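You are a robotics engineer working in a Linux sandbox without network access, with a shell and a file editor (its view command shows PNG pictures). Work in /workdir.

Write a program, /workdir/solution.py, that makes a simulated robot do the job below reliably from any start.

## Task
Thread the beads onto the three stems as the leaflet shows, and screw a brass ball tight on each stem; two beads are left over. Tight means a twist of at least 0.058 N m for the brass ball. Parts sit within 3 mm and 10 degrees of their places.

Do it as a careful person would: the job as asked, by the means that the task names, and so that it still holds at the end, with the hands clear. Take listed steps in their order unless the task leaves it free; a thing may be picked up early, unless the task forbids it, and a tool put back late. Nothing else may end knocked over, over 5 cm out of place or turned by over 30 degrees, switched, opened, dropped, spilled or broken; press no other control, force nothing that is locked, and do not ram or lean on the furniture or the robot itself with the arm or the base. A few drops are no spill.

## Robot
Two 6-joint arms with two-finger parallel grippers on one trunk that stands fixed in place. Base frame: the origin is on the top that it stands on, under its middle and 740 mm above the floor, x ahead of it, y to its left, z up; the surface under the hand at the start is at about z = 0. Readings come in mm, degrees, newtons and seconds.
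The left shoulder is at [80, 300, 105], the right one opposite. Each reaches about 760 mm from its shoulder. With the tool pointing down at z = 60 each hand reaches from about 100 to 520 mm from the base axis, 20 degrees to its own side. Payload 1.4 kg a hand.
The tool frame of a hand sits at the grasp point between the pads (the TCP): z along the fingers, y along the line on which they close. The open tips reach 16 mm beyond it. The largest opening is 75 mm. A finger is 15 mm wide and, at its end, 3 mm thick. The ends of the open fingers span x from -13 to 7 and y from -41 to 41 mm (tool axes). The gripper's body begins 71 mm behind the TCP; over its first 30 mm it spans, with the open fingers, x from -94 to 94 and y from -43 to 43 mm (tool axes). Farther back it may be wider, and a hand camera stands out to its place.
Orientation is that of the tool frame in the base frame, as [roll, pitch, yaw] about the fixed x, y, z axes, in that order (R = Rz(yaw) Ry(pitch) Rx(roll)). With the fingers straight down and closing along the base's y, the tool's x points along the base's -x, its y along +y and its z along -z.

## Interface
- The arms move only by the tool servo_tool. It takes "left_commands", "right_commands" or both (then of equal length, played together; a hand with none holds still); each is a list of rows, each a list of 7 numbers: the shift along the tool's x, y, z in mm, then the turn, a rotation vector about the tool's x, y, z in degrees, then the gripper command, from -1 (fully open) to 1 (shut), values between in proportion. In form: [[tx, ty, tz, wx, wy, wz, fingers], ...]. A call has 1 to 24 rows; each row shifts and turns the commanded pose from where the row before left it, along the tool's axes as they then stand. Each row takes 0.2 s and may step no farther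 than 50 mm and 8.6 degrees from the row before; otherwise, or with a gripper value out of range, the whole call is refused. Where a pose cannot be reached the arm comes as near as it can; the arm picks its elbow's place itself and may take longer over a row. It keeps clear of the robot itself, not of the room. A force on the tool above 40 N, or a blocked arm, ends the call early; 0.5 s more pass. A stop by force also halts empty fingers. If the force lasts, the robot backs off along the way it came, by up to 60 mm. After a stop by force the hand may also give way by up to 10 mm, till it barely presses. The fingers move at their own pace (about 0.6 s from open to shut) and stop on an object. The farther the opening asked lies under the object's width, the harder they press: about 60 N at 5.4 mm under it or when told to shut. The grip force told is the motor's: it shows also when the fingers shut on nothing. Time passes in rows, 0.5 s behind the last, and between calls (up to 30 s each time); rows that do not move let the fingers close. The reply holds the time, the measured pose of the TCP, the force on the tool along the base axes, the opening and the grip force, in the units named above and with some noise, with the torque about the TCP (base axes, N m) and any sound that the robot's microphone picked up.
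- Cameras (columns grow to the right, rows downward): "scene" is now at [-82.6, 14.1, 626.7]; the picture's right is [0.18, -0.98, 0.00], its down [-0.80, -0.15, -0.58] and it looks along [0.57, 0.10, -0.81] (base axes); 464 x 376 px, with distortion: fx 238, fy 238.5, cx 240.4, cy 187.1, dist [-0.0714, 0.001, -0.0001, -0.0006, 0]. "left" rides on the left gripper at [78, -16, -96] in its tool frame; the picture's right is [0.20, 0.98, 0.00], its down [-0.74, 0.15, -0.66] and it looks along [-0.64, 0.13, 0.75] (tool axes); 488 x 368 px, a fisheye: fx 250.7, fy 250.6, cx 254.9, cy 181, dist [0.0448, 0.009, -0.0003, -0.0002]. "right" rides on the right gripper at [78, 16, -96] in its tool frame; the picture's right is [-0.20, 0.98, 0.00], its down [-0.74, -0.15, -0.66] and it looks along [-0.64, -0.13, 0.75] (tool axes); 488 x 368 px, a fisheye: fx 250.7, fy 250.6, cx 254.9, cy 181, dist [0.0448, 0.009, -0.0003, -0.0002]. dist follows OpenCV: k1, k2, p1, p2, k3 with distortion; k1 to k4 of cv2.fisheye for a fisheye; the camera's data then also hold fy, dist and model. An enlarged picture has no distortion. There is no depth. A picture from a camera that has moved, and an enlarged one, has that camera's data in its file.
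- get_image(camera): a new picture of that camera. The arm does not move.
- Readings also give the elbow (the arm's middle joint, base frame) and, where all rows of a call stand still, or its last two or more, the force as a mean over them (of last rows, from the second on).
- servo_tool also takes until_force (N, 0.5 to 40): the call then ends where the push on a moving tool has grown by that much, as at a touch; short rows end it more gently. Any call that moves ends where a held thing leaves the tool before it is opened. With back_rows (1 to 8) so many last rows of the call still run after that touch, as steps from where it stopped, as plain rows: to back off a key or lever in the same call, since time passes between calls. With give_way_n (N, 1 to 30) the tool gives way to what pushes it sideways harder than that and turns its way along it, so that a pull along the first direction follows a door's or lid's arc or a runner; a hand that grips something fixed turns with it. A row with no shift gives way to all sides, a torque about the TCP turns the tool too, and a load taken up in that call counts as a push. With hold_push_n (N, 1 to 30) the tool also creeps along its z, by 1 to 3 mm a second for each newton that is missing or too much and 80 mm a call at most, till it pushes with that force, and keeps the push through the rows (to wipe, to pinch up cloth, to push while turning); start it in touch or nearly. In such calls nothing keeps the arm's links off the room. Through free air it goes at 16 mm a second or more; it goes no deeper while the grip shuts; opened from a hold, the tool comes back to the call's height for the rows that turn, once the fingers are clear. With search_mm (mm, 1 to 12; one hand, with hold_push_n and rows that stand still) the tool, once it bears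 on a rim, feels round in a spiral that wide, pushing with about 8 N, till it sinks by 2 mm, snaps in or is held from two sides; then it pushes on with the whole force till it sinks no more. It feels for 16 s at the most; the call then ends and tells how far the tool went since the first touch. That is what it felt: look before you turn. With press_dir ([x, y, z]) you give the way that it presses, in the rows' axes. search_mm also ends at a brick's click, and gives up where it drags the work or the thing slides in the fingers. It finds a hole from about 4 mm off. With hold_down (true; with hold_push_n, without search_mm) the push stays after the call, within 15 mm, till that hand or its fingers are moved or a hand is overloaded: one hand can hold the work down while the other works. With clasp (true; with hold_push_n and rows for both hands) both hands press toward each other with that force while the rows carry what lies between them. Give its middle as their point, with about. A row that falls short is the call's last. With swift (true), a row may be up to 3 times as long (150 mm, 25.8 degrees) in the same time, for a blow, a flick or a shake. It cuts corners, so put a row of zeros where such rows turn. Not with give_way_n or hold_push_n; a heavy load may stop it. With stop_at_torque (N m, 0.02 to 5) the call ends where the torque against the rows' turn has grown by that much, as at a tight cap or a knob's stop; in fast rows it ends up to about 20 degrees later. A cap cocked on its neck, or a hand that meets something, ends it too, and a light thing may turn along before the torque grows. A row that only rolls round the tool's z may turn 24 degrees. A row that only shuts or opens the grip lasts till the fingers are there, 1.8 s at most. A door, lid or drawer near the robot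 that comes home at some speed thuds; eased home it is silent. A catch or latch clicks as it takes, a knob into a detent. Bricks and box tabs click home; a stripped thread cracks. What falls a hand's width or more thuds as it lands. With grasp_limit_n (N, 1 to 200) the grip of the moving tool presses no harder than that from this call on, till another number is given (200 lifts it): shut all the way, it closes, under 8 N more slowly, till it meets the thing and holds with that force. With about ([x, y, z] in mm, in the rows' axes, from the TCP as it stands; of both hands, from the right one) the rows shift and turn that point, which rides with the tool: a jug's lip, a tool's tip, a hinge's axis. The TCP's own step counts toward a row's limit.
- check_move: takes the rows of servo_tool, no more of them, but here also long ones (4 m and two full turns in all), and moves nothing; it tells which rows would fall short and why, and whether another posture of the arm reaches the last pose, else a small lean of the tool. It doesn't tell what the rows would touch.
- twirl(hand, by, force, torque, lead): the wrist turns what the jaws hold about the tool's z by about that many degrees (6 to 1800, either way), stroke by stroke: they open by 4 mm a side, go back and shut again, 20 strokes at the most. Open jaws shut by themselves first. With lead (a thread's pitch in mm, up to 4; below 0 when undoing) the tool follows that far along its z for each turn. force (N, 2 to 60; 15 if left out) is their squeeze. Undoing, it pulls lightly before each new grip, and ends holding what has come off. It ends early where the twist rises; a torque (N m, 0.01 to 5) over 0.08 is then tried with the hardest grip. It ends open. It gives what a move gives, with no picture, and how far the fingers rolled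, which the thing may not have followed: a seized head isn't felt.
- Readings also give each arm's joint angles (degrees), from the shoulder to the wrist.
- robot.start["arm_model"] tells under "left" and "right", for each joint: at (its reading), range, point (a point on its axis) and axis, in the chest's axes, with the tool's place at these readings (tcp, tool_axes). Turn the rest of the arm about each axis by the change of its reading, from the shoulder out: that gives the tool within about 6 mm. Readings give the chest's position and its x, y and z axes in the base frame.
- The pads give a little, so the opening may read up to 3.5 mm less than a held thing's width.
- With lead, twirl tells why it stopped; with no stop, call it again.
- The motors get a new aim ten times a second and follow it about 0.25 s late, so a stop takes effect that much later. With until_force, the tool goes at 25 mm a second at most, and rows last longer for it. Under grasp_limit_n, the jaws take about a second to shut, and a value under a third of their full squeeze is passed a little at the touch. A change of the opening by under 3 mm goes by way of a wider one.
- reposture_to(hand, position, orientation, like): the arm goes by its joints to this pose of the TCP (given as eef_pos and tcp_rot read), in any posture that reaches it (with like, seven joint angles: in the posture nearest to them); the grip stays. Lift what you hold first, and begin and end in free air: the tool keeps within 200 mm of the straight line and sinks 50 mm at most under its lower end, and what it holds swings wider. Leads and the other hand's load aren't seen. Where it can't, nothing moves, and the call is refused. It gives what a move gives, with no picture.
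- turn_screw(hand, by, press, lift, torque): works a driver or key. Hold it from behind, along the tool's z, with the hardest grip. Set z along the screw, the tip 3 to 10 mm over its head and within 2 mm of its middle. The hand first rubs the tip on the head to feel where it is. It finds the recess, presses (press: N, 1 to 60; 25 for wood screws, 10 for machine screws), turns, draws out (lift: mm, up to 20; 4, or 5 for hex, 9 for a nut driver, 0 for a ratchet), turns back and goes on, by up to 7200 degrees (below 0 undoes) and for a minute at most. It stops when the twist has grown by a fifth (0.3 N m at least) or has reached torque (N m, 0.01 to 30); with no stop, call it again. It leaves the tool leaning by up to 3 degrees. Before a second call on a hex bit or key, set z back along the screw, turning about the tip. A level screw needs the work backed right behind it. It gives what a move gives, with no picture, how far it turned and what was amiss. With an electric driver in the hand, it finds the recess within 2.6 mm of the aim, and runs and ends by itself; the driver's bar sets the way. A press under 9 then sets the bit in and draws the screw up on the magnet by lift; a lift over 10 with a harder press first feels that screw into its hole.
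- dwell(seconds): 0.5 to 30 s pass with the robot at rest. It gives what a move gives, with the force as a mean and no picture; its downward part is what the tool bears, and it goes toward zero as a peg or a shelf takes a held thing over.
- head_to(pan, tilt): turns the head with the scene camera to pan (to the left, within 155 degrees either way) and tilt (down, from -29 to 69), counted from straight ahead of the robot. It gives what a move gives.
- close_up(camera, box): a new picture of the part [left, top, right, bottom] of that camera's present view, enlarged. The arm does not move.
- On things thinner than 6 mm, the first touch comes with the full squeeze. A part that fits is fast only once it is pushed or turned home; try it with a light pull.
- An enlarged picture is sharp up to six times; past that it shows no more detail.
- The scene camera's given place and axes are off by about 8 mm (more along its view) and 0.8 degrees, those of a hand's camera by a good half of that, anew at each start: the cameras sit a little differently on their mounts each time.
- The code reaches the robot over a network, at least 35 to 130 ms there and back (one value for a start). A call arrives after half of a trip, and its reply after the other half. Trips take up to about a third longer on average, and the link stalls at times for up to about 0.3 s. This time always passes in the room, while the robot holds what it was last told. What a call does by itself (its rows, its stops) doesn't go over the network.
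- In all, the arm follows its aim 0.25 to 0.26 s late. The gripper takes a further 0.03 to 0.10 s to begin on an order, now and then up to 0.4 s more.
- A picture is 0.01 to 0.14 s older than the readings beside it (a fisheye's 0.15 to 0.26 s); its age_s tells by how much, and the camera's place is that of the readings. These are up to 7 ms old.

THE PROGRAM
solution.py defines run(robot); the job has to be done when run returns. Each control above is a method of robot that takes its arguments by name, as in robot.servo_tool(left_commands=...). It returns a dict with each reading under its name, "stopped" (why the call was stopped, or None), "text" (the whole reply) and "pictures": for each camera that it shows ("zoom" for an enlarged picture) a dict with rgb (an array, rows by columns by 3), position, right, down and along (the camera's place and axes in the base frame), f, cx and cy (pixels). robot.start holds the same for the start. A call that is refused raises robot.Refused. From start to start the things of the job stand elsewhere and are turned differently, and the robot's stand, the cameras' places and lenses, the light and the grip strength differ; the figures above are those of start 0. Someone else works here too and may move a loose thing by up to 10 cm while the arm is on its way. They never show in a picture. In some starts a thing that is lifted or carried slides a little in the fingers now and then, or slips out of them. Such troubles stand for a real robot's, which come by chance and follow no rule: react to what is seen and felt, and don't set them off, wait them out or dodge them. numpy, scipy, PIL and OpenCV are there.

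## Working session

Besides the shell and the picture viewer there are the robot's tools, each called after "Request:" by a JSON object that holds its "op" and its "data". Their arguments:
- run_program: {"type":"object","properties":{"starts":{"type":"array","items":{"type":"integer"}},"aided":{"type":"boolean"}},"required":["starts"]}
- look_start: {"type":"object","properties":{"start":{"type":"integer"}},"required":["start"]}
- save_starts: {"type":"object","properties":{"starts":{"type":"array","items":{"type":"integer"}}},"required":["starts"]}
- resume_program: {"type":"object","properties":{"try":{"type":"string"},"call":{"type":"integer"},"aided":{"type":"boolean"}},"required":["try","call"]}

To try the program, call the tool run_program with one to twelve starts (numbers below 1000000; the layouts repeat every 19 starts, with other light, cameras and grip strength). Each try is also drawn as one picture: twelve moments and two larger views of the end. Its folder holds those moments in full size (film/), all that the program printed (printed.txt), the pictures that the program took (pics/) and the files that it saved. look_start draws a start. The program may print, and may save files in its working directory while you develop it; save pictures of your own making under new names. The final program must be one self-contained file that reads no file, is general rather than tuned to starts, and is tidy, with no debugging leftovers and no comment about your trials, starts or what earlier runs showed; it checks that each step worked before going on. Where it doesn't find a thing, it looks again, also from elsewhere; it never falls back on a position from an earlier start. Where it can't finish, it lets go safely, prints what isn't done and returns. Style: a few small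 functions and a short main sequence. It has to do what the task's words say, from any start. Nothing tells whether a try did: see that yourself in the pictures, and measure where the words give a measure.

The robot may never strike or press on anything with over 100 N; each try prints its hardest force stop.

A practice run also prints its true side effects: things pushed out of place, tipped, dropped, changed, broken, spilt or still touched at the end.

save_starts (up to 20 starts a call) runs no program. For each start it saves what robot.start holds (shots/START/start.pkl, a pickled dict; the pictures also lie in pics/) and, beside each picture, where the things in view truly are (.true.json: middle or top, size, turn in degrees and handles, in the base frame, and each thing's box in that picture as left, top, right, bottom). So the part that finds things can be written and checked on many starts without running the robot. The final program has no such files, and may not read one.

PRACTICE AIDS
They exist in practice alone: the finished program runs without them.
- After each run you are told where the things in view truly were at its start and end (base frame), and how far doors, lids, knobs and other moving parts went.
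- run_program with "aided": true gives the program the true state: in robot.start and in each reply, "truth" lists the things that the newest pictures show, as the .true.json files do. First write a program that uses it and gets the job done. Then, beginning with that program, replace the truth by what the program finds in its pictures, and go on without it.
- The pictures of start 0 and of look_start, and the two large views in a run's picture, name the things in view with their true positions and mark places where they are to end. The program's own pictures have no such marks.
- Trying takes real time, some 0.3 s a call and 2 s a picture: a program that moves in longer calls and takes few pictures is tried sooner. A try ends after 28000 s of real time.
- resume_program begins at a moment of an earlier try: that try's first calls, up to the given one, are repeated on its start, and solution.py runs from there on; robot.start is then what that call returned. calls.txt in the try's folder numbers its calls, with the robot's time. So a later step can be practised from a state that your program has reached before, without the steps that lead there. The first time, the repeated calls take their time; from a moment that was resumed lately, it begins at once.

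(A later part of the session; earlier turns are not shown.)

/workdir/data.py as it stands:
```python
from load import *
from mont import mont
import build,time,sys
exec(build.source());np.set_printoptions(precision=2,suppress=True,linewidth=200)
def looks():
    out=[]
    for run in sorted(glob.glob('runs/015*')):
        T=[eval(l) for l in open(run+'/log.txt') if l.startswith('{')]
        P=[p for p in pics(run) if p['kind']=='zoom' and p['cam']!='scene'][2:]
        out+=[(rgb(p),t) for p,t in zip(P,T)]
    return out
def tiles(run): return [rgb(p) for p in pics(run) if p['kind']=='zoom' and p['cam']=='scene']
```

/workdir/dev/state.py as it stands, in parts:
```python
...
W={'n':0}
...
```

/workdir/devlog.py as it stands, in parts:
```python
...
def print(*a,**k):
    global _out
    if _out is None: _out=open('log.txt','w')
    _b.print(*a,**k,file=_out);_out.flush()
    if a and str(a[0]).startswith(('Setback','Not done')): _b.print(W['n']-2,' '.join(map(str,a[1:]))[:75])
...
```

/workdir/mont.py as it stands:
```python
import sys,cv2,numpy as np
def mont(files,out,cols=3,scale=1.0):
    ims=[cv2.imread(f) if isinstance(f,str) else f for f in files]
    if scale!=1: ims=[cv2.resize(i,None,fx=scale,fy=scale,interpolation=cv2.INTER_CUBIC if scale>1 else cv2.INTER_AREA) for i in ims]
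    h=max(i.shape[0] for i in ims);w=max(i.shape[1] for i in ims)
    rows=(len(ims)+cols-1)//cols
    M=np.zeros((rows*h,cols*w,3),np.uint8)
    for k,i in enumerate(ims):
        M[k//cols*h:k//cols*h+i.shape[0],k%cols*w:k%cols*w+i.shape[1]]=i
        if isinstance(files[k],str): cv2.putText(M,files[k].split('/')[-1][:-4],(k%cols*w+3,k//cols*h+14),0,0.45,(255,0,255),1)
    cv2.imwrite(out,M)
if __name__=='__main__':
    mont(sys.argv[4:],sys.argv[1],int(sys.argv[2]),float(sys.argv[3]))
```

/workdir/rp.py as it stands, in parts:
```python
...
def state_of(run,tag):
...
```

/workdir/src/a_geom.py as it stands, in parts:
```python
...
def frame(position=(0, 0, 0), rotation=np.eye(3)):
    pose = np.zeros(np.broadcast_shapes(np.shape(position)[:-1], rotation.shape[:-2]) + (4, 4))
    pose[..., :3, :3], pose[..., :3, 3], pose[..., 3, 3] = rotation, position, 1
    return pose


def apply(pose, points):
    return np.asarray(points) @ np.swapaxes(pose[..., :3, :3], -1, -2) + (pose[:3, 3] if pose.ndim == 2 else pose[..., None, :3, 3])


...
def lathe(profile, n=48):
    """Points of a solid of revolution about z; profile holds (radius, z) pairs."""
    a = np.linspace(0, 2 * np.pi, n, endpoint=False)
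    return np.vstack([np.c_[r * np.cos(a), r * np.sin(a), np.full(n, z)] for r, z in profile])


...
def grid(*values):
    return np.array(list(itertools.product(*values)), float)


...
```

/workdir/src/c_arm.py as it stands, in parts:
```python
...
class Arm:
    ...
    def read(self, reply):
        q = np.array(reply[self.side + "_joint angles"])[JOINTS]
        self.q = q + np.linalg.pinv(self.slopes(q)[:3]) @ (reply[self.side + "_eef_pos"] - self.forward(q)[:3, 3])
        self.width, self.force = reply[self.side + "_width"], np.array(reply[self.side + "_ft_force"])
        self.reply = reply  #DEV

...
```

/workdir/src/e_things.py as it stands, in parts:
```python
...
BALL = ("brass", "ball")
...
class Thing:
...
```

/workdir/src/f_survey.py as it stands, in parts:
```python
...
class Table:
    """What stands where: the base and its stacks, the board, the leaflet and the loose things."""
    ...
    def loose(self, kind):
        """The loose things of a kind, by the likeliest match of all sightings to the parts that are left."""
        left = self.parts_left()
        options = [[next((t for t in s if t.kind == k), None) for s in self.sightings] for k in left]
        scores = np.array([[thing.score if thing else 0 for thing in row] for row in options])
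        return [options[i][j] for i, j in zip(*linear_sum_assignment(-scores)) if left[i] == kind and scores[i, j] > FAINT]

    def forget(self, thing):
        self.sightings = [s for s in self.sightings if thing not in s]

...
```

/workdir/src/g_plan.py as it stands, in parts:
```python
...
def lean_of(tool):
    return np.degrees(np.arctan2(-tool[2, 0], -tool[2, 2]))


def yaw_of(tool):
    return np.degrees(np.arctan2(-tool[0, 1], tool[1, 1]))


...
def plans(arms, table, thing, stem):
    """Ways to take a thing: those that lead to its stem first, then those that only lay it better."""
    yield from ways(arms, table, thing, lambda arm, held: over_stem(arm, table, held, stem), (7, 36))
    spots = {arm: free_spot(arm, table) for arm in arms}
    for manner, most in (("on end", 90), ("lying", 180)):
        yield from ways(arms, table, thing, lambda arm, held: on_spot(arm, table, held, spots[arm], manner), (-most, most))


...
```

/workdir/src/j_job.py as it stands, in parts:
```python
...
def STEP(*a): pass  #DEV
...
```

```bash
cd /workdir && export OMP_NUM_THREADS=1 OPENBLAS_NUM_THREADS=1 && cat > t_balls.py <<'E'
exec(open('rp.py').read())
LAY=pickle.load(open('layouts.pkl','rb'));OUT={}
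for run in sorted(glob.glob('runs/02[4578]_*'),key=lambda r:(int(r.split('start')[1])%19,r)):
    try: d=pickle.load(open(run+'/states/0_0.pkl','rb'))
    except Exception: continue
    base=d['table']['base'];k=int(run.split('start')[1])%19
    B=np.array([min((315,265),key=lambda x:abs(x-base[0,3])),min((55,5,-45,-95,-145),key=lambda y:abs(y-base[1,3])),0])
    t=Table();t.sightings=[[Thing(*x) for x in s] for s in d['sightings']]
    balls=sorted([(apply(inv(base),b.centre)+B).round().astype(int).tolist() for b in t.loose(BALL)])
    print(k,run[5:],B[:2],balls);OUT[k]=(B,balls)
pickle.dump(OUT,open('balls.pkl','wb'))
E
python3 t_balls.py; time python3 t_fitcol2.py
```

```text
0 024_start0 [315 -45] [[188, -47, 16], [212, 72, 16], [490, 33, 16]]
0 028_start95 [315 -45] [[189, -47, 16], [213, 72, 16], [490, 33, 16]]
1 025_start58 [315  55] [[255, 8, 28], [387, 50, 28], [487, 248, 16]]
1 028_start96 [315  55] [[255, 8, 28], [387, 50, 28], [487, 249, 16]]
2 025_start59 [315   5] [[244, 219, 28], [381, 80, 28], [487, -47, 16]]
2 027_start78 [315   5] [[244, 219, 28], [381, 80, 28], [487, -47, 16]]
2 028_start97 [315   5] [[244, 219, 28], [381, 80, 28], [487, -47, 16]]
3 025_start60 [315  55] [[379, -65, 28], [440, 111, 28], [446, 156, 28]]
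3 028_start98 [315  55] [[380, -65, 28], [440, 111, 28], [446, 156, 28]]
4 025_start61 [315   5] [[198, 144, 16], [438, 164, 28], [487, -6, 16]]
4 027_start80 [315   5] [[197, 144, 16], [438, 164, 28], [475, -6, 28]]
5 025_start62 [265 -45] [[395, 142, 28], [417, 6, 28], [417, 57, 28]]
5 027_start81 [265 -45] [[395, 141, 28], [417, 6, 28], [417, 57, 28]]
5 028_start100 [265 -45] [[395, 141, 28], [417, 6, 28], [418, 57, 28]]
6 027_start82 [315  55] [[213, 81, 16], [457, -167, 28]]
6 028_start101 [315  55] [[213, 81, 16], [457, -167, 28]]
7 025_start64 [315   5] [[198, 89, 16], [376, 346, 16], [419, 38, 28]]
7 027_start83 [315   5] [[199, 89, 16], [376, 346, 16], [419, 38, 28]]
8 028_start103 [315 -45] [[236, -22, 28], [263, 194, 28], [467, -138, 28]]
9 025_start66 [315 -45] [[202, 199, 16], [242, 252, 16]]
9 027_start85 [315 -45] [[202, 200, 16], [243, 253, 16], [418, -50, 28]]
10 028_start105 [265 -45] [[125, -87, 16], [162, -61, 16], [384, 264, 16]]
11 024_start11 [315 -95] [[160, -305, 16], [209, -97, 16], [250, -153, 28]]
11 027_start87 [315 -95] [[161, -306, 16], [209, -97, 16], [250, -153, 28]]
11 028_start106 [315 -95] [[161, -305, 16], [209, -97, 16], [249, -153, 28]]
12 025_start69 [315 -45] [[390, -21, 28], [470, -184, 28], [486, -189, 16]]
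12 027_start88 [315 -45] [[390, -21, 28], [470, -183, 28], [486, -189, 16]]
13 027_start89 [315  55] [[174, 104, 16], [257, 356, 16], [375, -129, 28]]
14 025_start71 [ 315 -145] [[210, -12, 16], [237, 190, 16], [393, 95, 28]]
14 027_start90 [ 315 -145] [[210, -12, 16], [237, 190, 16], [394, 95, 28]]
14 028_start109 [ 315 -145] [[210, -12, 16], [237, 190, 16], [393, 95, 28]]
15 025_start72 [265   5] [[144, -38, 16], [179, -57, 28], [426, 86, 28]]
15 027_start91 [265   5] [[144, -38, 16], [179, -57, 28], [436, 88, 16]]
16 025_start73 [265 -45] [[330, -41, 28], [354, -149, 28], [381, 109, 28]]
16 028_start111 [265 -45] [[331, -42, 28], [354, -149, 28], [381, 109, 28]]
17 028_start112 [265 -45] [[131, -26, 16], [161, -287, 16], [416, 138, 28]]
18 025_start75 [265   5] [[121, 53, 16], [318, 312, 9], [421, -78, 28]]
18 027_start94 [265   5] [[122, 53, 16], [318, 311, 9], [421, -78, 28]]
3381.6982317841694
2302.95803037471
2494.1884259363237
3068.422300481243
3104.280384584774
2474.3640426850498
2957.895203719553
3414.4635194529696
[[  82.86  -18.66  -84.74   29.05]
 [ -78.12  -14.25  -18.92   63.2 ]
 [ -35.2    38.45 -129.93   10.31]
 [  -2.46   -0.32   -1.99   12.92]
 [  63.59  -10.67 -110.95   30.88]
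 [ -21.18    0.63  -69.04   64.45]] [ -6.22  46.83  16.95   0.36   5.51  29.35 107.56]
[-18.79  -7.09  -2.29   0.39   2.91   8.58  24.86]
[[  4  27  83   4]
 [ 30   0   3  17]
 [  0   0   3   0]
 [  0   0   0   0]
 [  0   1  19   0]
 [  9   0 231   0]]
[-17  14   0  40  40 155] 24.859469382878217 (np.int64(5), np.int64(2))
[-17  14   0  40  30 145] 22.62672964123942 (np.int64(5), np.int64(2))
[ -17   60    0 -120   10  115] -18.791754336258315 (np.int64(1), np.int64(2))
[-50  14   0  60  40 140] 18.45550940758426 (np.int64(5), np.int64(2))
[ -17   14   15 -120    0  100] -18.36183433452726 (np.int64(1), np.int64(0))
[ -17   14  -15 -100  -30  135] 17.052855130913684 (np.int64(5), np.int64(2))
[ -50   14    0 -100   20  125] 16.788415935349946 (np.int64(5), np.int64(2))
[ -17   14  -15 -100  -40  135] 16.63291507268586 (np.int64(1), np.int64(0))
[ -50   14    0 -100   10  135] 16.23571578015948 (np.int64(1), np.int64(3))
[ -17   60    0 -120  -40  155] 14.698413987820118 (np.int64(1), np.int64(0))
[ -17   60    0 -120    0  120] -13.40205303922172 (np.int64(1), np.int64(2))
[-17  14   0 -80 -30  95] 12.5602208428306 (np.int64(0), np.int64(2))
real	0m21.163s
user	0m21.106s
sys	0m0.044s
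```

```bash
cd /workdir && for r in 028_start96 028_start111 027_start88 027_start85 027_start82; do echo == $r; sed -n "/STEP 15_0/,\$p" runs/$r/log.txt | grep "STEP\|  plan\|set down\|look\|in hand" | grep -v TRUE | cut -c1-140 | tail -n +1 | awk '/STEP/{if($0~/tighten/)skip=1;else skip=0} !skip' | grep -B2 -A8 "set down" | head -24; done; cat dev/probe.py
```

```text
== 028_start96
  plan [380.9   49.49  27.9 ] 0 left 9.3 [ 70. -30.] [-6.  0.  9.] 31.8 [ 0.55 -0.49  0.42]
   fit 141 in hand 36 [-4.78  0.24 10.73] moved [1.46 0.05 1.9 ] 0.0
  set down [280. 390.   0.] 0 [140. -29.]
  plan [248.06   8.09  27.9 ] 0 left 9.8 [-30.  30.] [ 0.   0.  11.6] 31.8 [0. 0. 0.]
   fit 142 look 1 [0.13 0.   2.03] 2 [('brass ball', 59)]
  plan [248.06   8.09  27.9 ] 0 left 4.1 [-30.  30.] [-0.   0.  11.6] 31.8 [0.13 0.   2.03]
   fit 143 in hand 57 [-1.11  0.28 13.05] moved [-1.3   0.17  0.99] 0.5
   fit 146 in hand 57 [-0.77  0.16 12.7 ] moved [ 0.34 -0.12 -0.36] 0.0
   fit 147 in hand 54 [-1.05  0.25 13.19] moved [-0.28  0.09  0.5 ] 3.2
STEP 19_0 put_on_stem (('brass', 'ball'), 1) t 1709.8 call 836 19:01:10
  plan [280.  390.   15.9] 0 left 7.2 [-0. 25.] [-1.5  0.   9. ] 31.8 [0. 0. 0.]
== 028_start111
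== 027_start88
  plan [203.03  58.48   9.15] 81 left 10.6 [-20.  40.] [ 1.5 -0.  10.3] 31.8
   fit 162 in hand 29 [ 0.4   0.08 13.46] moved [-1.   -0.46  2.52] 0.0
  set down [295. 345.   0.] 17 [104. -23.]
  plan [295.  345.   15.9] 0 left 4.2 [60. 25.] [-1.5  0.   9. ] 31.8
   fit 163 look 1 [-2.07 10.42 -1.84] 2 [('brass ball', 52)]
  plan [292.93 355.42  15.9 ] 0 left 3.9 [60. 25.] [-1.5  0.   9. ] 31.8
   fit 164 in hand 55 [-2.19  0.32  8.68] moved [-0.04  1.04 -0.13] 1.9
   fit 167 in hand 51 [-2.33  0.26  9.08] moved [-0.13 -0.07  0.4 ] 0.8
   fit 168 in hand 48 [-1.96  0.18  8.87] moved [ 0.37 -0.08 -0.21] 2.2
STEP 21_0 stand_clear () t 2190.9 call 1015 17:24:56
== 027_start85
== 027_start82
   fit 155 in hand 54 [-1.79  0.27  8.49] moved [-1.8  -0.48  0.33] 0.5
STEP 19_1 put_on_stem (('brass', 'ball'), 1) t 1601.9 call 816 17:07:35
  set down [310. 300.  12.] 0 [ 0. 25.]
  plan [310.  300.   27.9] 0 left 3.5 [-40.  25.] [-1.5 -0.   9. ] 31.8
   fit 163 look 1 [ 6.8  -4.52 -7.49] 83 [('brass ball', 15)]
  plan [387.13  72.58  27.9 ] 0 left 4.9 [-110.   25.] [-1.5  0.   9. ] 31.8
   fit 164 look 0 [-13.3   -2.73   2.38] 0 [('brass ball', -15)]
  plan [393.23  73.43  20.89] 83 right 26.5 [-69.  -5.] [-1.5  0.   9. ] 31.8
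   fit 167 look 0 [ 6.15 -7.3   8.98] 0 [('brass ball', -19)]
  plan [300.89 282.8   20.88] 84 left 13.7 [6. 0.] [-4.5  0.   9. ] 31.8
   fit 168 look 1 [15.17 10.17 -0.81] 84 [('brass ball', 11)]
import re
def run(robot):
    arms,table=[Arm(robot,s) for s in ('left','right')],Table()
    for a in arms: park(a,table)
    arm=arms[0];travel(arm,table,frame([300,300,200],leaning(0,10)));arm.set_width(35)
    out=[]
    rs=np.arange(160,60,-5)
    for az,z,tilt in ((-17,14,0),(-50,14,0),(-17,60,0),(-17,14,15),(-17,14,-15)):
        for yaw in range(-120,121,20):
            for lean in range(-40,41,10):
                R=leaning(az+yaw,lean)@turn(tilt*X);d=turn(az*UP)@X
                tools=frame(np.array([60,300,z])+np.r_[220,rs][:,None]*d,R)
                q,m=arm.joints_for(tools[0]);
                if m<-20: continue
                Q=[q];M=[m]
                for t in tools[1:]:
                    q,m=arm.joints_for(t,q);Q.append(q);M.append(m)
                aims=list(np.linspace(arm.aim,Q[0],5)[1:])+Q[1:]
                try: text=robot.check_move(left_commands=arm.rows(aims)[0].tolist())['text']
                except robot.Refused as e: text='refused '+str(e)
                out.append((az,z,tilt,yaw,lean,np.array(Q[1:]),np.array(M[1:]),text))
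        pickle.dump(out,open('probe.pkl','wb'))
```

```bash
cd /workdir && python3 mont.py v/a.png 3 1.3 runs/028_start105/film/0[1347]*.png runs/028_start105/film/05*.png runs/028_start96/film/0[2-8]*.png; python3 -c "
import cv2;print(cv2.imread('/workdir/v/a.png').shape)"
```

```text
(2080, 2496, 3)
```

View /workdir/v/a.png

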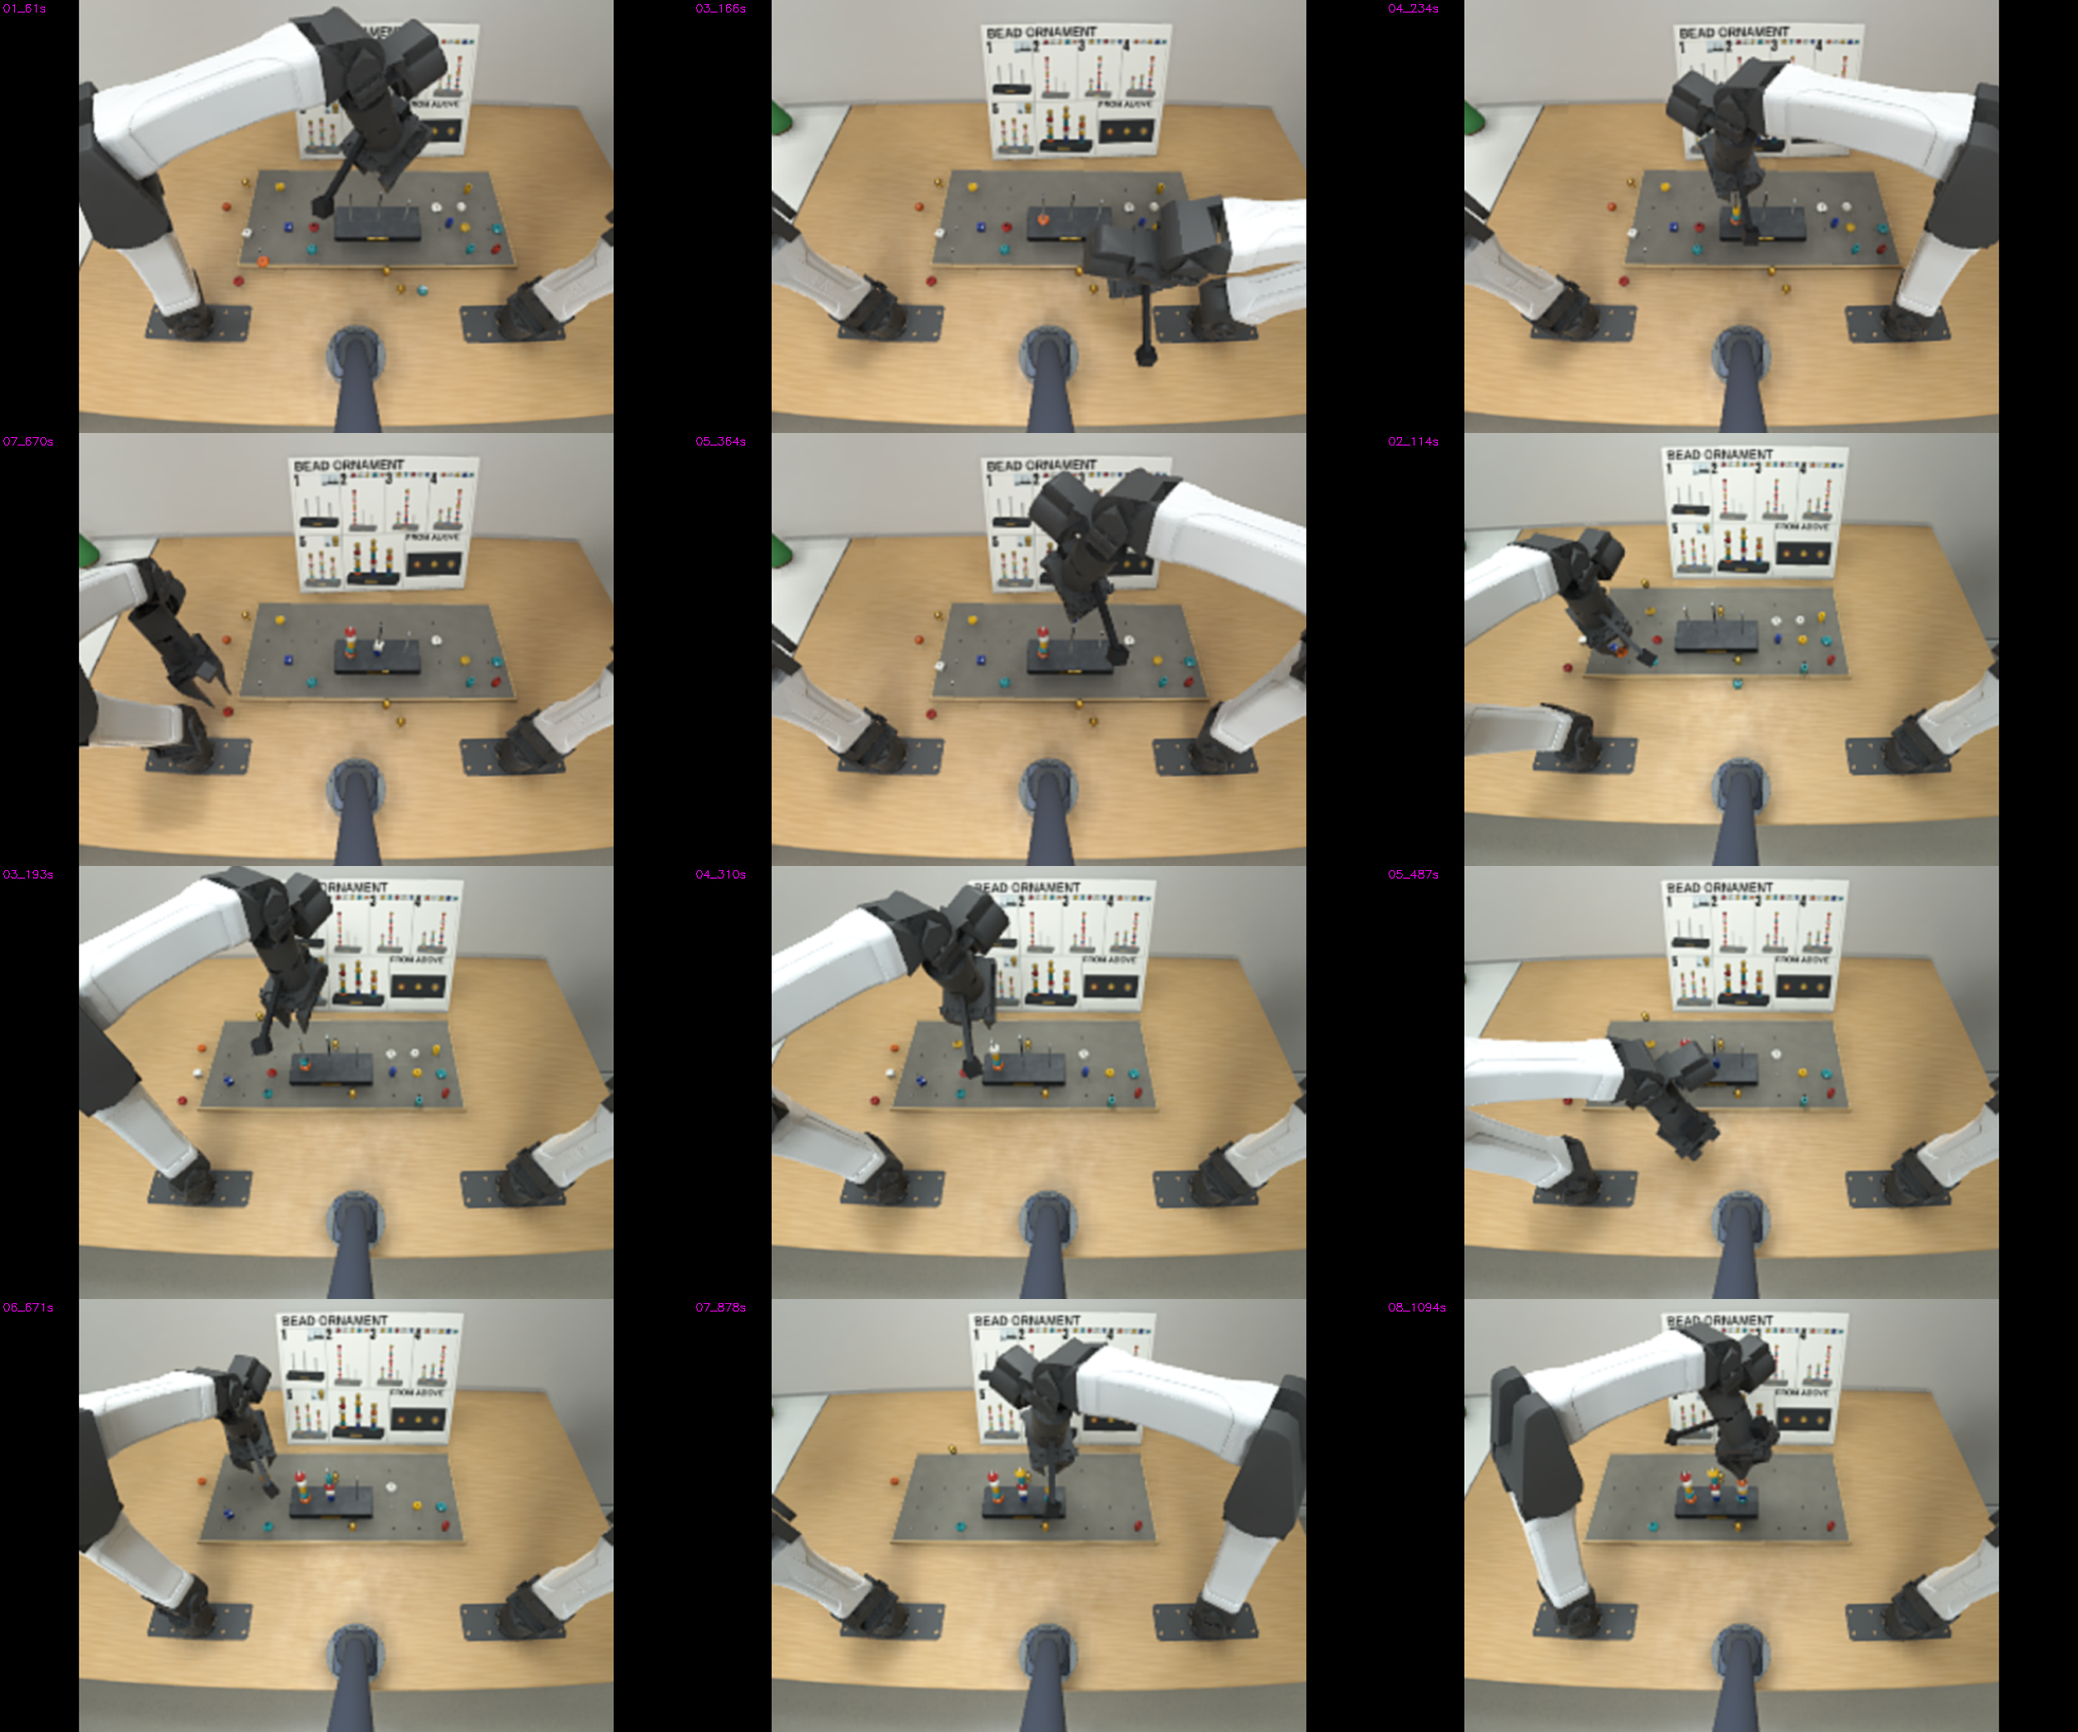

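```bash
cd /workdir && export OMP_NUM_THREADS=1 OPENBLAS_NUM_THREADS=1 && cat > t_behind.py <<'E'
exec(open('rp.py').read())
def hp2(width):
    fingers = [(x, side * (width / 2 + y), z) for z in (16, 11, 5, -2, -10, -20, -32, -45, -58) for side in (-1, 1)
               for x in np.linspace(7, z - 20.2, int((27 - z) / 14) + 2) for y in (0, np.interp(z, (-70, -10, 16), (30, 8.5, 3.5)))]
    points = np.vstack([fingers, grid(np.linspace(-94, 10, 7), np.linspace(-43, 43, 5), (-71, -101)), grid((-20, 10), (-64, 64), (-71, -85)),
                        grid((60,78,96),(-32,0,32),(-78,-112)),grid((20,40),(-16,16),(-105,-125)),
                        lathe([(32, z) for z in range(-110, -240, -25)], 8) - 44 * X])
    return points, np.interp(points[:, 2], (-70, -30, 16), (11, 6, 1.2))
arms,t=state_of('runs/028_start101','19_0')
t.sightings=[s for s in t.sightings if s[0].kind!=BALL]
for name,hp in (('now',hand_points),('slim',hp2)):
    hand_points=hp;print(name)
    for x in (-62,-56,-50,50,56,62,68):
        o=[]
        for y in (-56,-28,0,28,56):
            th=Thing(BALL,t.base@frame([x,y,27.9]),99);t.sightings.append([th]);W=list(itertools.islice(plans(arms,t,th,1),30));t.forget(th)
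            o.append(f"{len(W):2d}"+(f" {W[0].arm.side[0]}{yaw_of(W[0].tool):5.0f}{lean_of(W[0].tool):4.0f}" if W else ' '*11))
        print(x,' | '.join(o),flush=True)
E
time python3 t_behind.py
```

```text
now
-62 30 l  -20  30 | 30 l  -10  35 | 30 l  -10  35 | 30 l   -0  35 | 30 l   -0  35
-56 30 l  -10  35 | 30 l   -0  35 | 30 l  -10  35 | 30 l   -0  35 | 30 l   -0  35
-50 20 l   -0  35 |  9 l   -0  40 | 11 l   -0  40 | 14 l   -0  40 | 17 l   -0  40
50  0            |  0            |  0            |  0            |  0           
Still running in the background as job /tmp/bash_jobs.1000/f1defa4e4e3c (pid 6050).
```

```bash
kill -- -$(cat /tmp/bash_jobs.1000/f1defa4e4e3c/pid); cd /workdir && export OMP_NUM_THREADS=1 OPENBLAS_NUM_THREADS=1 && cat > t_x.py <<'E'
exec(open('rp.py').read())
import cProfile,pstats
arms,t=state_of('runs/028_start101','19_0')
t.sightings=[s for s in t.sightings if s[0].kind!=BALL]
th=Thing(BALL,t.base@frame([50,0,27.9]),99);t.sightings.append([th])
cProfile.run('W=list(itertools.islice(plans(arms,t,th,1),30))','/tmp/p');pstats.Stats('/tmp/p').sort_stats('cumtime').print_stats(12)
E
timeout 300 python3 t_x.py | cut -c1-150 | tail -22
```

```text
Tue Dec 22 19:40:33 2026    /tmp/p

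         19368184 function calls in 37.031 seconds

   Ordered by: cumulative time
   List reduced from 159 to 12 due to restriction <12>

   ncalls  tottime  percall  cumtime  percall filename:lineno(function)
        1    0.000    0.000   37.031   37.031 {built-in method builtins.exec}
        1    0.000    0.000   37.031   37.031 <string>:1(<module>)
        1    0.000    0.000   37.031   37.031 <string>:1042(plans)
        3    0.022    0.007   36.653   12.218 <string>:1018(ways)
     1154    0.072    0.000   35.916    0.031 <string>:917(grasp_for)
     6924    0.130    0.000   35.743    0.005 <string>:876(room_for)
     6930   13.556    0.002   29.387    0.004 <string>:803(clearance)
   484069    8.003    0.000    8.003    0.000 {method 'reduce' of 'numpy.ufunc' objects}
     6924    1.058    0.000    6.042    0.001 <string>:867(hand_points)
   243057    0.107    0.000    5.716    0.000 {method 'max' of 'numpy.ndarray' objects}
```

```bash
cd /workdir && f() { sed -n "/STEP $2/,/STEP $3/p" runs/$1/log.txt | grep -v "survey\| base \|lowered\|nudge" | sed 's/would fall short: row [0-9, ]*//; s/the arm would meet the robot.s body/BODY/; s/no clear posture reaches the last pose/noclear/; s/another posture of the arm reaches the last pose/another/' | cut -c1-140 | awk '{k=$1$2; if(k==p && $1=="check_move"){n++} else {if(n>0)print "      ... +" n; n=0; print}; p=k}'; }; f 028_start98 0_0 1_0 | head -120
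```

```text
STEP 0_0 put_on_stem (('orange', 'disc'), 0) t 90.3 call 58 18:10:41
   check_move left hand (row 14: BODY; short by 8.0 mm and 0.0 degrees; another)
      ... +6
   check_move right hand (row 8: the arm would meet the other arm; short by 19.0 mm and 4.0 degrees; another)
      ... +1
   check_move left hand (row 14: BODY; short by 8.0 mm and 0.0 degrees; another)
   check_move right hand (row 8: the arm would meet the other arm; short by 23.0 mm and 4.0 degrees; another posture of the arm
      ... +1
   check_move left hand (row 13: BODY; short by 6.0 mm and 0.0 degrees; another posture of the arm reaches the last po
      ... +3
   check_move right hand (row 8: the arm would meet the other arm; short by 39.0 mm and 7.0 degrees; another posture of the arm reaches the
  plan [212.88 164.41  10.88] 53 left 12.4 [ 2. 25.] [-1.5 -0.  11.6] 38.6 [0. 0. 0.]
   fit 15 look 1 [-2.56 -0.86  1.85] 50 [('orange disc', 125), ('orange round', 41), ('brass ball', 32)]
   TRUE look ('orange', 'disc') depth 3.0 across [ 0.33 -0.07  0.33] tilt 51 50
   check_move left hand (row 13: BODY; short by 5.0 mm and 0.0 degrees; another posture of the arm reaches the last po
      ... +3
  plan [212.96 164.46  10.72] 50 left 10.6 [-172.  -35.] [-3.   0.  12.9] 38.6 [-2.64 -0.9   2.02]
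Setback: the arm fell short of its aim
STEP 0_1 put_on_stem (('orange', 'disc'), 0) t 119.8 call 94 18:11:34
   fit 18 on stem -38 [2.76 5.12 3.65]
   fit 19 on stem -43 [-0.97 -1.49  3.34]
   check_move left hand (row 16: BODY; short by 9.0 mm and 0.0 degrees; another)
      ... +2
   check_move right hand (row 8: the arm would meet the other arm; short by 11.0 mm and 2.0 degrees; another)
      ... +1
   check_move left hand (row 14: BODY; short by 8.0 mm and 0.0 degrees; another)
  plan [212.93 164.36  10.89] 53 right 19.7 [-168.  -30.] [-3.   0.  12.9] 38.6 [0. 0. 0.]
   fit 20 look 1 [ 1.08  2.36 10.06] 52 [('orange disc', 65), ('brass ball', 13), ('orange round', 11)]
   TRUE look ('orange', 'disc') depth 9.7 across [-0.62 -3.81 -0.35] tilt 51 52
   check_move left hand (row 15: BODY; short by 4.0 mm and 0.0 degrees; another)
   check_move right hand (row 8: the arm would meet the other arm; short by 25.0 mm and 5.0 degrees; another)
      ... +1
  plan [207.13 161.07  22.83] 52 right 9.1 [-171.  -25.] [-1.5  0.   9. ] 38.6 [ 6.88  5.65 -1.88]
   fit 21 look 1 [ 5.51  5.68 -2.16] 52 [('orange disc', 65), ('brass ball', 12), ('orange round', 9)]
   TRUE look ('orange', 'disc') depth 9.0 across [ 1.51 -4.16 -0.83] tilt 51 52
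   check_move left hand (row 15: BODY; short by 4.0 mm and 0.0 degrees; another)
   check_move right hand (row 8: the arm would meet the other arm; short by 23.0 mm and 4.0 degrees; another)
      ... +1
  plan [207.14 161.07  22.82] 52 right 9.1 [-171.  -25.] [-1.5  0.   9. ] 38.6 [ 5.5   5.67 -2.15]
   fit 22 look 1 [ 7.52  5.66 -1.94] 52 [('orange disc', 68), ('brass ball', 12), ('orange round', 12)]
   TRUE look ('orange', 'disc') depth 9.6 across [-1.03 -3.94 -0.36] tilt 51 52
   check_move left hand (row 15: BODY; short by 4.0 mm and 0.0 degrees; another)
   check_move right hand (row 8: the arm would meet the other arm; short by 25.0 mm and 5.0 degrees; another)
      ... +1
  plan [207.13 161.07  22.83] 52 right 9.1 [-171.  -25.] [-1.5 -0.   9. ] 38.6 [ 7.53  5.66 -1.95]
   fit 23 look 1 [ 6.46  5.56 -2.3 ] 52 [('orange disc', 68), ('orange round', 12), ('brass ball', 11)]
   TRUE look ('orange', 'disc') depth 9.1 across [ 0.27 -4.01 -0.6 ] tilt 51 52
   check_move left hand (row 15: BODY; short by 4.0 mm and 0.0 degrees; another)
   check_move right hand (row 8: the arm would meet the other arm; short by 25.0 mm and 5.0 degrees; another)
      ... +1
  plan [207.14 161.07  22.81] 52 right 9.1 [-171.  -25.] [-1.5  0.   9. ] 38.6 [ 6.45  5.55 -2.28]
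   fit 24 look 1 [ 7.32  5.36 -2.1 ] 52 [('orange disc', 67), ('orange round', 15), ('brass ball', 9)]
   TRUE look ('orange', 'disc') depth 9.4 across [-0.58 -3.73 -0.41] tilt 51 52
   check_move left hand (row 15: BODY; short by 4.0 mm and 0.0 degrees; another)
   check_move right hand (row 8: the arm would meet the other arm; short by 23.0 mm and 4.0 degrees; another)
      ... +1
  plan [207.14 161.07  22.82] 52 right 9.1 [-171.  -25.] [-1.5  0.   9. ] 38.6 [ 7.32  5.36 -2.11]
   fit 25 look 1 [ 7.62  5.57 -2.05] 52 [('orange disc', 67), ('orange round', 16), ('brass ball', 15)]
   TRUE look ('orange', 'disc') depth 9.5 across [-1.06 -3.85 -0.35] tilt 51 52
   check_move left hand (row 15: BODY; short by 4.0 mm and 0.0 degrees; another)
   check_move right hand (row 8: the arm would meet the other arm; short by 22.0 mm and 4.0 degrees; another)
      ... +1
  plan [207.13 161.07  22.83] 52 right 9.1 [-171.  -25.] [-1.5 -0.   9. ] 38.6 [ 7.63  5.57 -2.06]
   fit 26 look 1 [ 6.19  5.52 -2.03] 52 [('orange disc', 68), ('brass ball', 11), ('orange round', 11)]
   TRUE look ('orange', 'disc') depth 9.3 across [ 0.98 -4.05 -0.76] tilt 51 52
   check_move left hand (row 15: BODY; short by 4.0 mm and 0.0 degrees; another)
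   check_move right hand (row 8: the arm would meet the other arm; short by 25.0 mm and 5.0 degrees; another)
      ... +1
  plan [207.15 161.08  22.81] 52 right 9.1 [-171.  -25.] [-1.5 -0.   9. ] 38.6 [ 6.18  5.51 -2.01]
   fit 27 look 1 [ 6.97  5.53 -2.43] 52 [('orange disc', 66), ('brass ball', 11), ('orange round', 11)]
   TRUE look ('orange', 'disc') depth 8.9 across [-0.17 -4.1  -0.62] tilt 51 52
Setback: the orange disc doesn't come into clear view
STEP 0_2 put_on_stem (('orange', 'disc'), 0) t 434.5 call 227 18:19:27
   fit 30 on stem -41 [-0.24  1.72 -3.45]
   fit 31 on stem -39 [-1.13 -1.61  3.44]
   check_move left hand (row 16: BODY; short by 8.0 mm and 0.0 degrees; another)
      ... +2
   check_move right hand (row 8: the arm would meet the other arm; short by 12.0 mm and 2.0 degrees; another)
      ... +1
  plan [213.01 164.42  10.9 ] 53 right 23.6 [-168.  -30.] [-3.   0.  12.9] 30.6 [0. 0. 0.]
   fit 32 look 1 [1.09 2.26 9.93] 52 [('orange disc', 71), ('brass ball', 13), ('orange round', 11)]
   TRUE look ('orange', 'disc') depth 9.5 across [-0.74 -3.84 -0.38] tilt 51 52
   check_move left hand (row 15: BODY; short by 4.0 mm and 0.0 degrees; another)
   check_move right hand (row 8: the arm would meet the other arm; short by 25.0 mm and 5.0 degrees; another)
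      ... +1
  plan [207.22 161.13  22.82] 52 right 9.1 [-171.  -25.] [-1.5  0.   9. ] 38.6 [ 6.88  5.55 -1.98]
Setback: the arm fell short of its aim
STEP 0_3 put_on_stem (('orange', 'disc'), 0) t 537.2 call 276 18:21:22
   fit 35 on stem -41 [-0.23  2.05 -3.9 ]
   fit 36 on stem -41 [-1.37 -1.69  3.27]
   check_move left hand (row 16: BODY; short by 6.0 mm and 0.0 degrees; another)
      ... +3
   check_move right hand (row 8: the arm would meet the other arm; short by 25.0 mm and 5.0 degrees; another posture of the arm reaches the 
      ... +1
   check_move left hand (row 16: BODY; short by 6.0 mm and 0.0 degrees; another)
  plan [212.94 164.35  10.89] 53 left 12.2 [ 3. 35.] [-1.5  0.  11.6] 38.6 [0. 0. 0.]
   fit 37 look 2 [-3.57 -2.54  2.26] 50 [('orange disc', 140), ('orange round', 42), ('brass ball', 37)]
   TRUE look ('orange', 'disc') depth 4.3 across [-0.05  1.5   0.28] tilt 51 50
   check_move left hand (row 6: BODY; short by 15.0 mm and 39.0 degrees; another posture o
      ... +4
  plan [213.02 164.4   10.71] 50 right 17.4 [178. -15.] [ 3.   0.  10.3] 38.6 [-3.65 -2.59  2.43]
   fit 38 look 1 [1.67 1.72 9.03] 52 [('orange disc', 65), ('brass ball', 10), ('orange round', 9)]
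   TRUE look ('orange', 'disc') depth 8.6 across [ 0.15 -3.29 -0.46] tilt 51 52
   check_move left hand (row 15: BODY; short by 4.0 mm and 0.0 degrees; another)
  plan [207.15 161.06  22.8 ] 52 left 9.4 [-171.  -20.] [-1.5  0.   9. ] 38.6 [ 7.54  5.05 -3.06]
   fit 39 look 1 [ 6.38  0.37 -8.89] 50 [('orange disc', 50), ('orange round', 15), ('brass ball', 15)]
   TRUE look ('orange', 'disc') depth 2.7 across [-0.35  2.76 -0.29] tilt 51 50
   check_move left hand (row 15: BODY; short by 12.0 mm and 0.0 degrees; another)
      ... +1
  plan [213.04 164.41  10.67] 50 left 8.1 [-172.  -15.] [ 4.5  0.  12.9] 38.6 [ 0.49 -2.98  3.24]
   shut disc 23.8 13.3
   TRUE hand ('orange', 'disc') depth 3.2 across [-0.07  2.77 -0.48] tilt 51 51
   fit 40 in hand 71 [ 4.49  0.27 12.6 ] moved [-0.2  -0.01  0.16] 1.2
  hover [-20.  36.]
   TRUE hand ('orange', 'disc') depth 1.7 across [-0.17 -0.3  -0.24] tilt 0 0
   fit 43 in hand 86 [ 5.12  0.24 11.38] moved [ 0.63 -0.02 -1.22] 0.2
   tilt 0.2 gap 9.9
   TRUE hand ('orange', 'disc') depth 0.7 across [ 0.14 -0.3   0.43] tilt 5 5
   fit 44 in hand 74 [ 4.72  0.28 11.91] moved [-0.4   0.04  0.53] 0.3
   threaded [ -0.16   0.72 -14.04] 4.6
```

```bash
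cd /workdir && cat > f.sh <<'E'
sed -n "/STEP $2/,/STEP $3/p" runs/$1/log.txt | grep -v "survey\| base \|lowered\|nudge" | sed 's/would fall short: row [0-9, ]*//; s/the arm would meet the robot.s body/BODY/; s/no clear posture reaches the last pose/noclear/; s/another posture of the arm reaches the last pose/another/' | cut -c1-${4:-130} | awk '{k=$1; if(k==p && $1=="check_move"){n++} else {if(n>0)print "      ... +" n; n=0; print}; p=k}'
E
sh f.sh 028_start109 8_0 9_0 | grep -v "check_move\|\.\.\. +" | head -90
```

```text
STEP 8_0 put_on_stem (('teal', 'barrel'), 1) t 521.9 call 306 18:21:23
  plan [ 202.86 -351.29    7.95] 90 right 23.0 [-93.  10.] [ 1.5  0.  10.3] 30.899999999999995 [0. 0. 0.]
   fit 73 look 1 [-1.29  1.7  -0.28] 87 [('teal barrel', 43), ('teal disc', 18), ('teal double-cone', 0)]
   TRUE look ('teal', 'barrel') depth 1.0 across [ 1.02 -1.96  1.16] tilt 87 87
  plan [ 202.86 -351.29    7.95] 90 right 18.7 [-93.  20.] [ 0.   0.  11.6] 30.899999999999995 [-1.29  1.7  -0.28]
   shut barrel 25.1 16.4
   TRUE hand ('teal', 'barrel') depth -1.2 across [-0.1  -0.43  0.65] tilt 92 91
   fit 74 in hand 32 [-2.61  0.16 14.08] moved [-2.59  0.81  2.4 ] 0.9
  set down [ 145. -105.    0.] 90 [160.   5.]
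  plan [ 145.   -105.      7.94] 90 right 14.5 [159.  10.] [ 1.5  0.  10.3] 38.89999999999999 [0. 0. 0.]
   fit 75 look 1 [ 3.44  1.17 -0.16] 91 [('teal barrel', 44), ('teal disc', 19), ('teal double-cone', -1)]
   TRUE look ('teal', 'barrel') depth 0.5 across [-1.28 -0.31  0.63] tilt 92 91
  plan [ 144.99 -105.      7.95] 90 right 14.4 [158.  10.] [ 1.5 -0.  10.3] 38.89999999999999 [ 3.45  1.16 -0.17]
   shut barrel 24.9 17.5
   TRUE hand ('teal', 'barrel') depth 0.5 across [-0.53  1.13  1.04] tilt 91 90
   fit 76 in hand 33 [ 2.75  0.08 10.62] moved [0.99 0.6  0.16] 0.0
  set down [ 145. -105.    0.] 90 [160.   0.]
  plan [ 145.   -105.      7.94] 90 right 14.7 [160.  20.] [ 0.   0.  11.6] 38.89999999999999 [0. 0. 0.]
   fit 77 look 1 [ 5.4  -2.99 -0.31] 90 [('teal barrel', 37), ('teal disc', 15), ('teal double-cone', -2)]
   TRUE look ('teal', 'barrel') depth 0.3 across [-0.3   0.89  0.6 ] tilt 93 90
  plan [ 145.   -105.      7.95] 90 right 14.5 [159.  20.] [ 0.   0.  11.6] 38.89999999999999 [ 5.4  -2.99 -0.32]
   shut barrel 24.9 15.2
   TRUE hand ('teal', 'barrel') depth 1.7 across [0.33 1.03 0.27] tilt 89 90
   fit 78 in hand 44 [-1.21 -0.03 11.59] moved [-2.31 -0.24 -0.01] 0.8
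  set down [ 145. -105.    0.] 90 [160.  -5.]
  plan [ 145.   -105.      7.95] 90 right 14.7 [160.  20.] [-0.   0.  11.6] 38.89999999999999 [0. 0. 0.]
   fit 79 look 1 [-4.43  0.2  -1.03] 91 [('teal barrel', 40), ('teal disc', 19), ('teal double-cone', 4)]
   TRUE look ('teal', 'barrel') depth -0.8 across [-0.11  1.04  0.54] tilt 87 91
  plan [ 145.   -105.      7.95] 90 right 14.1 [161.  10.] [ 1.5 -0.  10.3] 38.89999999999999 [-4.42  0.2  -1.03]
   shut barrel 24.7 11.1
   TRUE hand ('teal', 'barrel') depth 2.5 across [-0.6   0.75  0.9 ] tilt 88 90
   fit 80 in hand 30 [2.88 0.06 8.76] moved [ 1.42  1.88 -2.14] 0.4
  set down [ 145. -105.    0.] 90 [160.   5.]
Setback: the teal barrel won't stand on end
STEP 8_1 put_on_stem (('teal', 'barrel'), 1) t 734.3 call 408 18:27:27
   fit 83 on stem -17 [ -3.22  -1.17 -13.05]
   fit 84 on stem -26 [-1.99  4.63  6.02]
  plan [ 141.56 -102.43    7.95] 90 right 18.1 [69. 10.] [ 1.5  0.  10.3] 29.9 [0. 0. 0.]
   fit 85 look 1 [ 0.77 -1.07 -0.05] 87 [('teal barrel', 53), ('teal disc', 20), ('teal double-cone', 0)]
   TRUE look ('teal', 'barrel') depth 0.3 across [-1.47  1.38  0.32] tilt 87 87
  plan [ 141.56 -102.43    7.95] 90 right 15.5 [72. 30.] [ 1.5  0.  11.6] 29.9 [ 0.77 -1.07 -0.04]
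   shut barrel 14.7 13.0
Setback: the arm fell short of its aim
STEP 8_2 put_on_stem (('teal', 'barrel'), 1) t 808.0 call 449 18:29:22
  set down [145. -75.   0.] 161 [-150.  -41.]
   fit 88 on stem -14 [ -3.26  -2.1  -13.3 ]
   fit 89 on stem -28 [-3.63  3.17 -3.04]
  plan [145.   -75.    12.45] 0 right 6.7 [40. 25.] [-1.5  0.   9. ] 29.9 [0. 0. 0.]
   fit 90 look 1 [12.31 11.57 -4.74] 92 [('teal barrel', 62), ('teal disc', 20), ('teal double-cone', 1)]
   TRUE look ('teal', 'barrel') depth -0.8 across [-0.78  0.78 -0.24] tilt 87 92
  plan [157.31 -63.43   7.95] 90 right 13.7 [21. 35.] [ 3.   0.  11.6] 29.9 [ 0.    0.   -0.24]
   shut barrel 14.9 15.4
   TRUE hand ('teal', 'barrel') depth 1.3 across [-0.08 -0.83 -0.78] tilt 87 93
   fit 91 in hand 92 [ 3.08 -0.07 10.1 ] moved [-0.49 -0.07 -2.22] 2.6
  set down [145. -75.   0.] 161 [-60. -33.]
  plan [145.   -75.    12.45] 0 right 6.6 [20. 25.] [-1.5 -0.   9. ] 29.9 [0. 0. 0.]
   fit 92 look 1 [ 6.41 -5.57 -0.91] 1 [('teal barrel', 70), ('teal double-cone', 11), ('teal disc', -2)]
   TRUE look ('teal', 'barrel') depth -1.3 across [ 0.56 -0.26  0.58] tilt 0 1
  plan [145.   -75.    12.45] 0 right 2.1 [22. 25.] [-1.5 -0.   9. ] 29.9 [ 6.41 -5.57 -0.91]
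   shut barrel 15.1 14.7
   TRUE hand ('teal', 'barrel') depth 1.3 across [ 0.09 -0.72 -0.19] tilt 0 1
   fit 93 in hand 49 [-0.25  0.17  6.92] moved [ 1.83 -1.01 -2.05] 0.5
  hover [20. 25.]
   TRUE hand ('teal', 'barrel') depth -0.0 across [-0.11 -0.28 -0.32] tilt 1 1
   fit 96 in hand 62 [-0.58 -0.04  7.33] moved [-0.33 -0.22  0.42] 0.4
   tilt 0.6 gap 6.9
   TRUE hand ('teal', 'barrel') depth -0.0 across [ 0.46 -0.07  0.69] tilt 5 5
   fit 97 in hand 66 [-0.44 -0.03  7.08] moved [ 0.15  0.01 -0.25] 0.3
   threaded [ -0.45  -0.76 -16.12] 5.1
   fit 98 on stem 60 [ 0.47  0.69 -0.36]
STEP 9_0 put_on_stem (('yellow', 'double-cone'), 1) t 973.5 call 543 18:33:41
```

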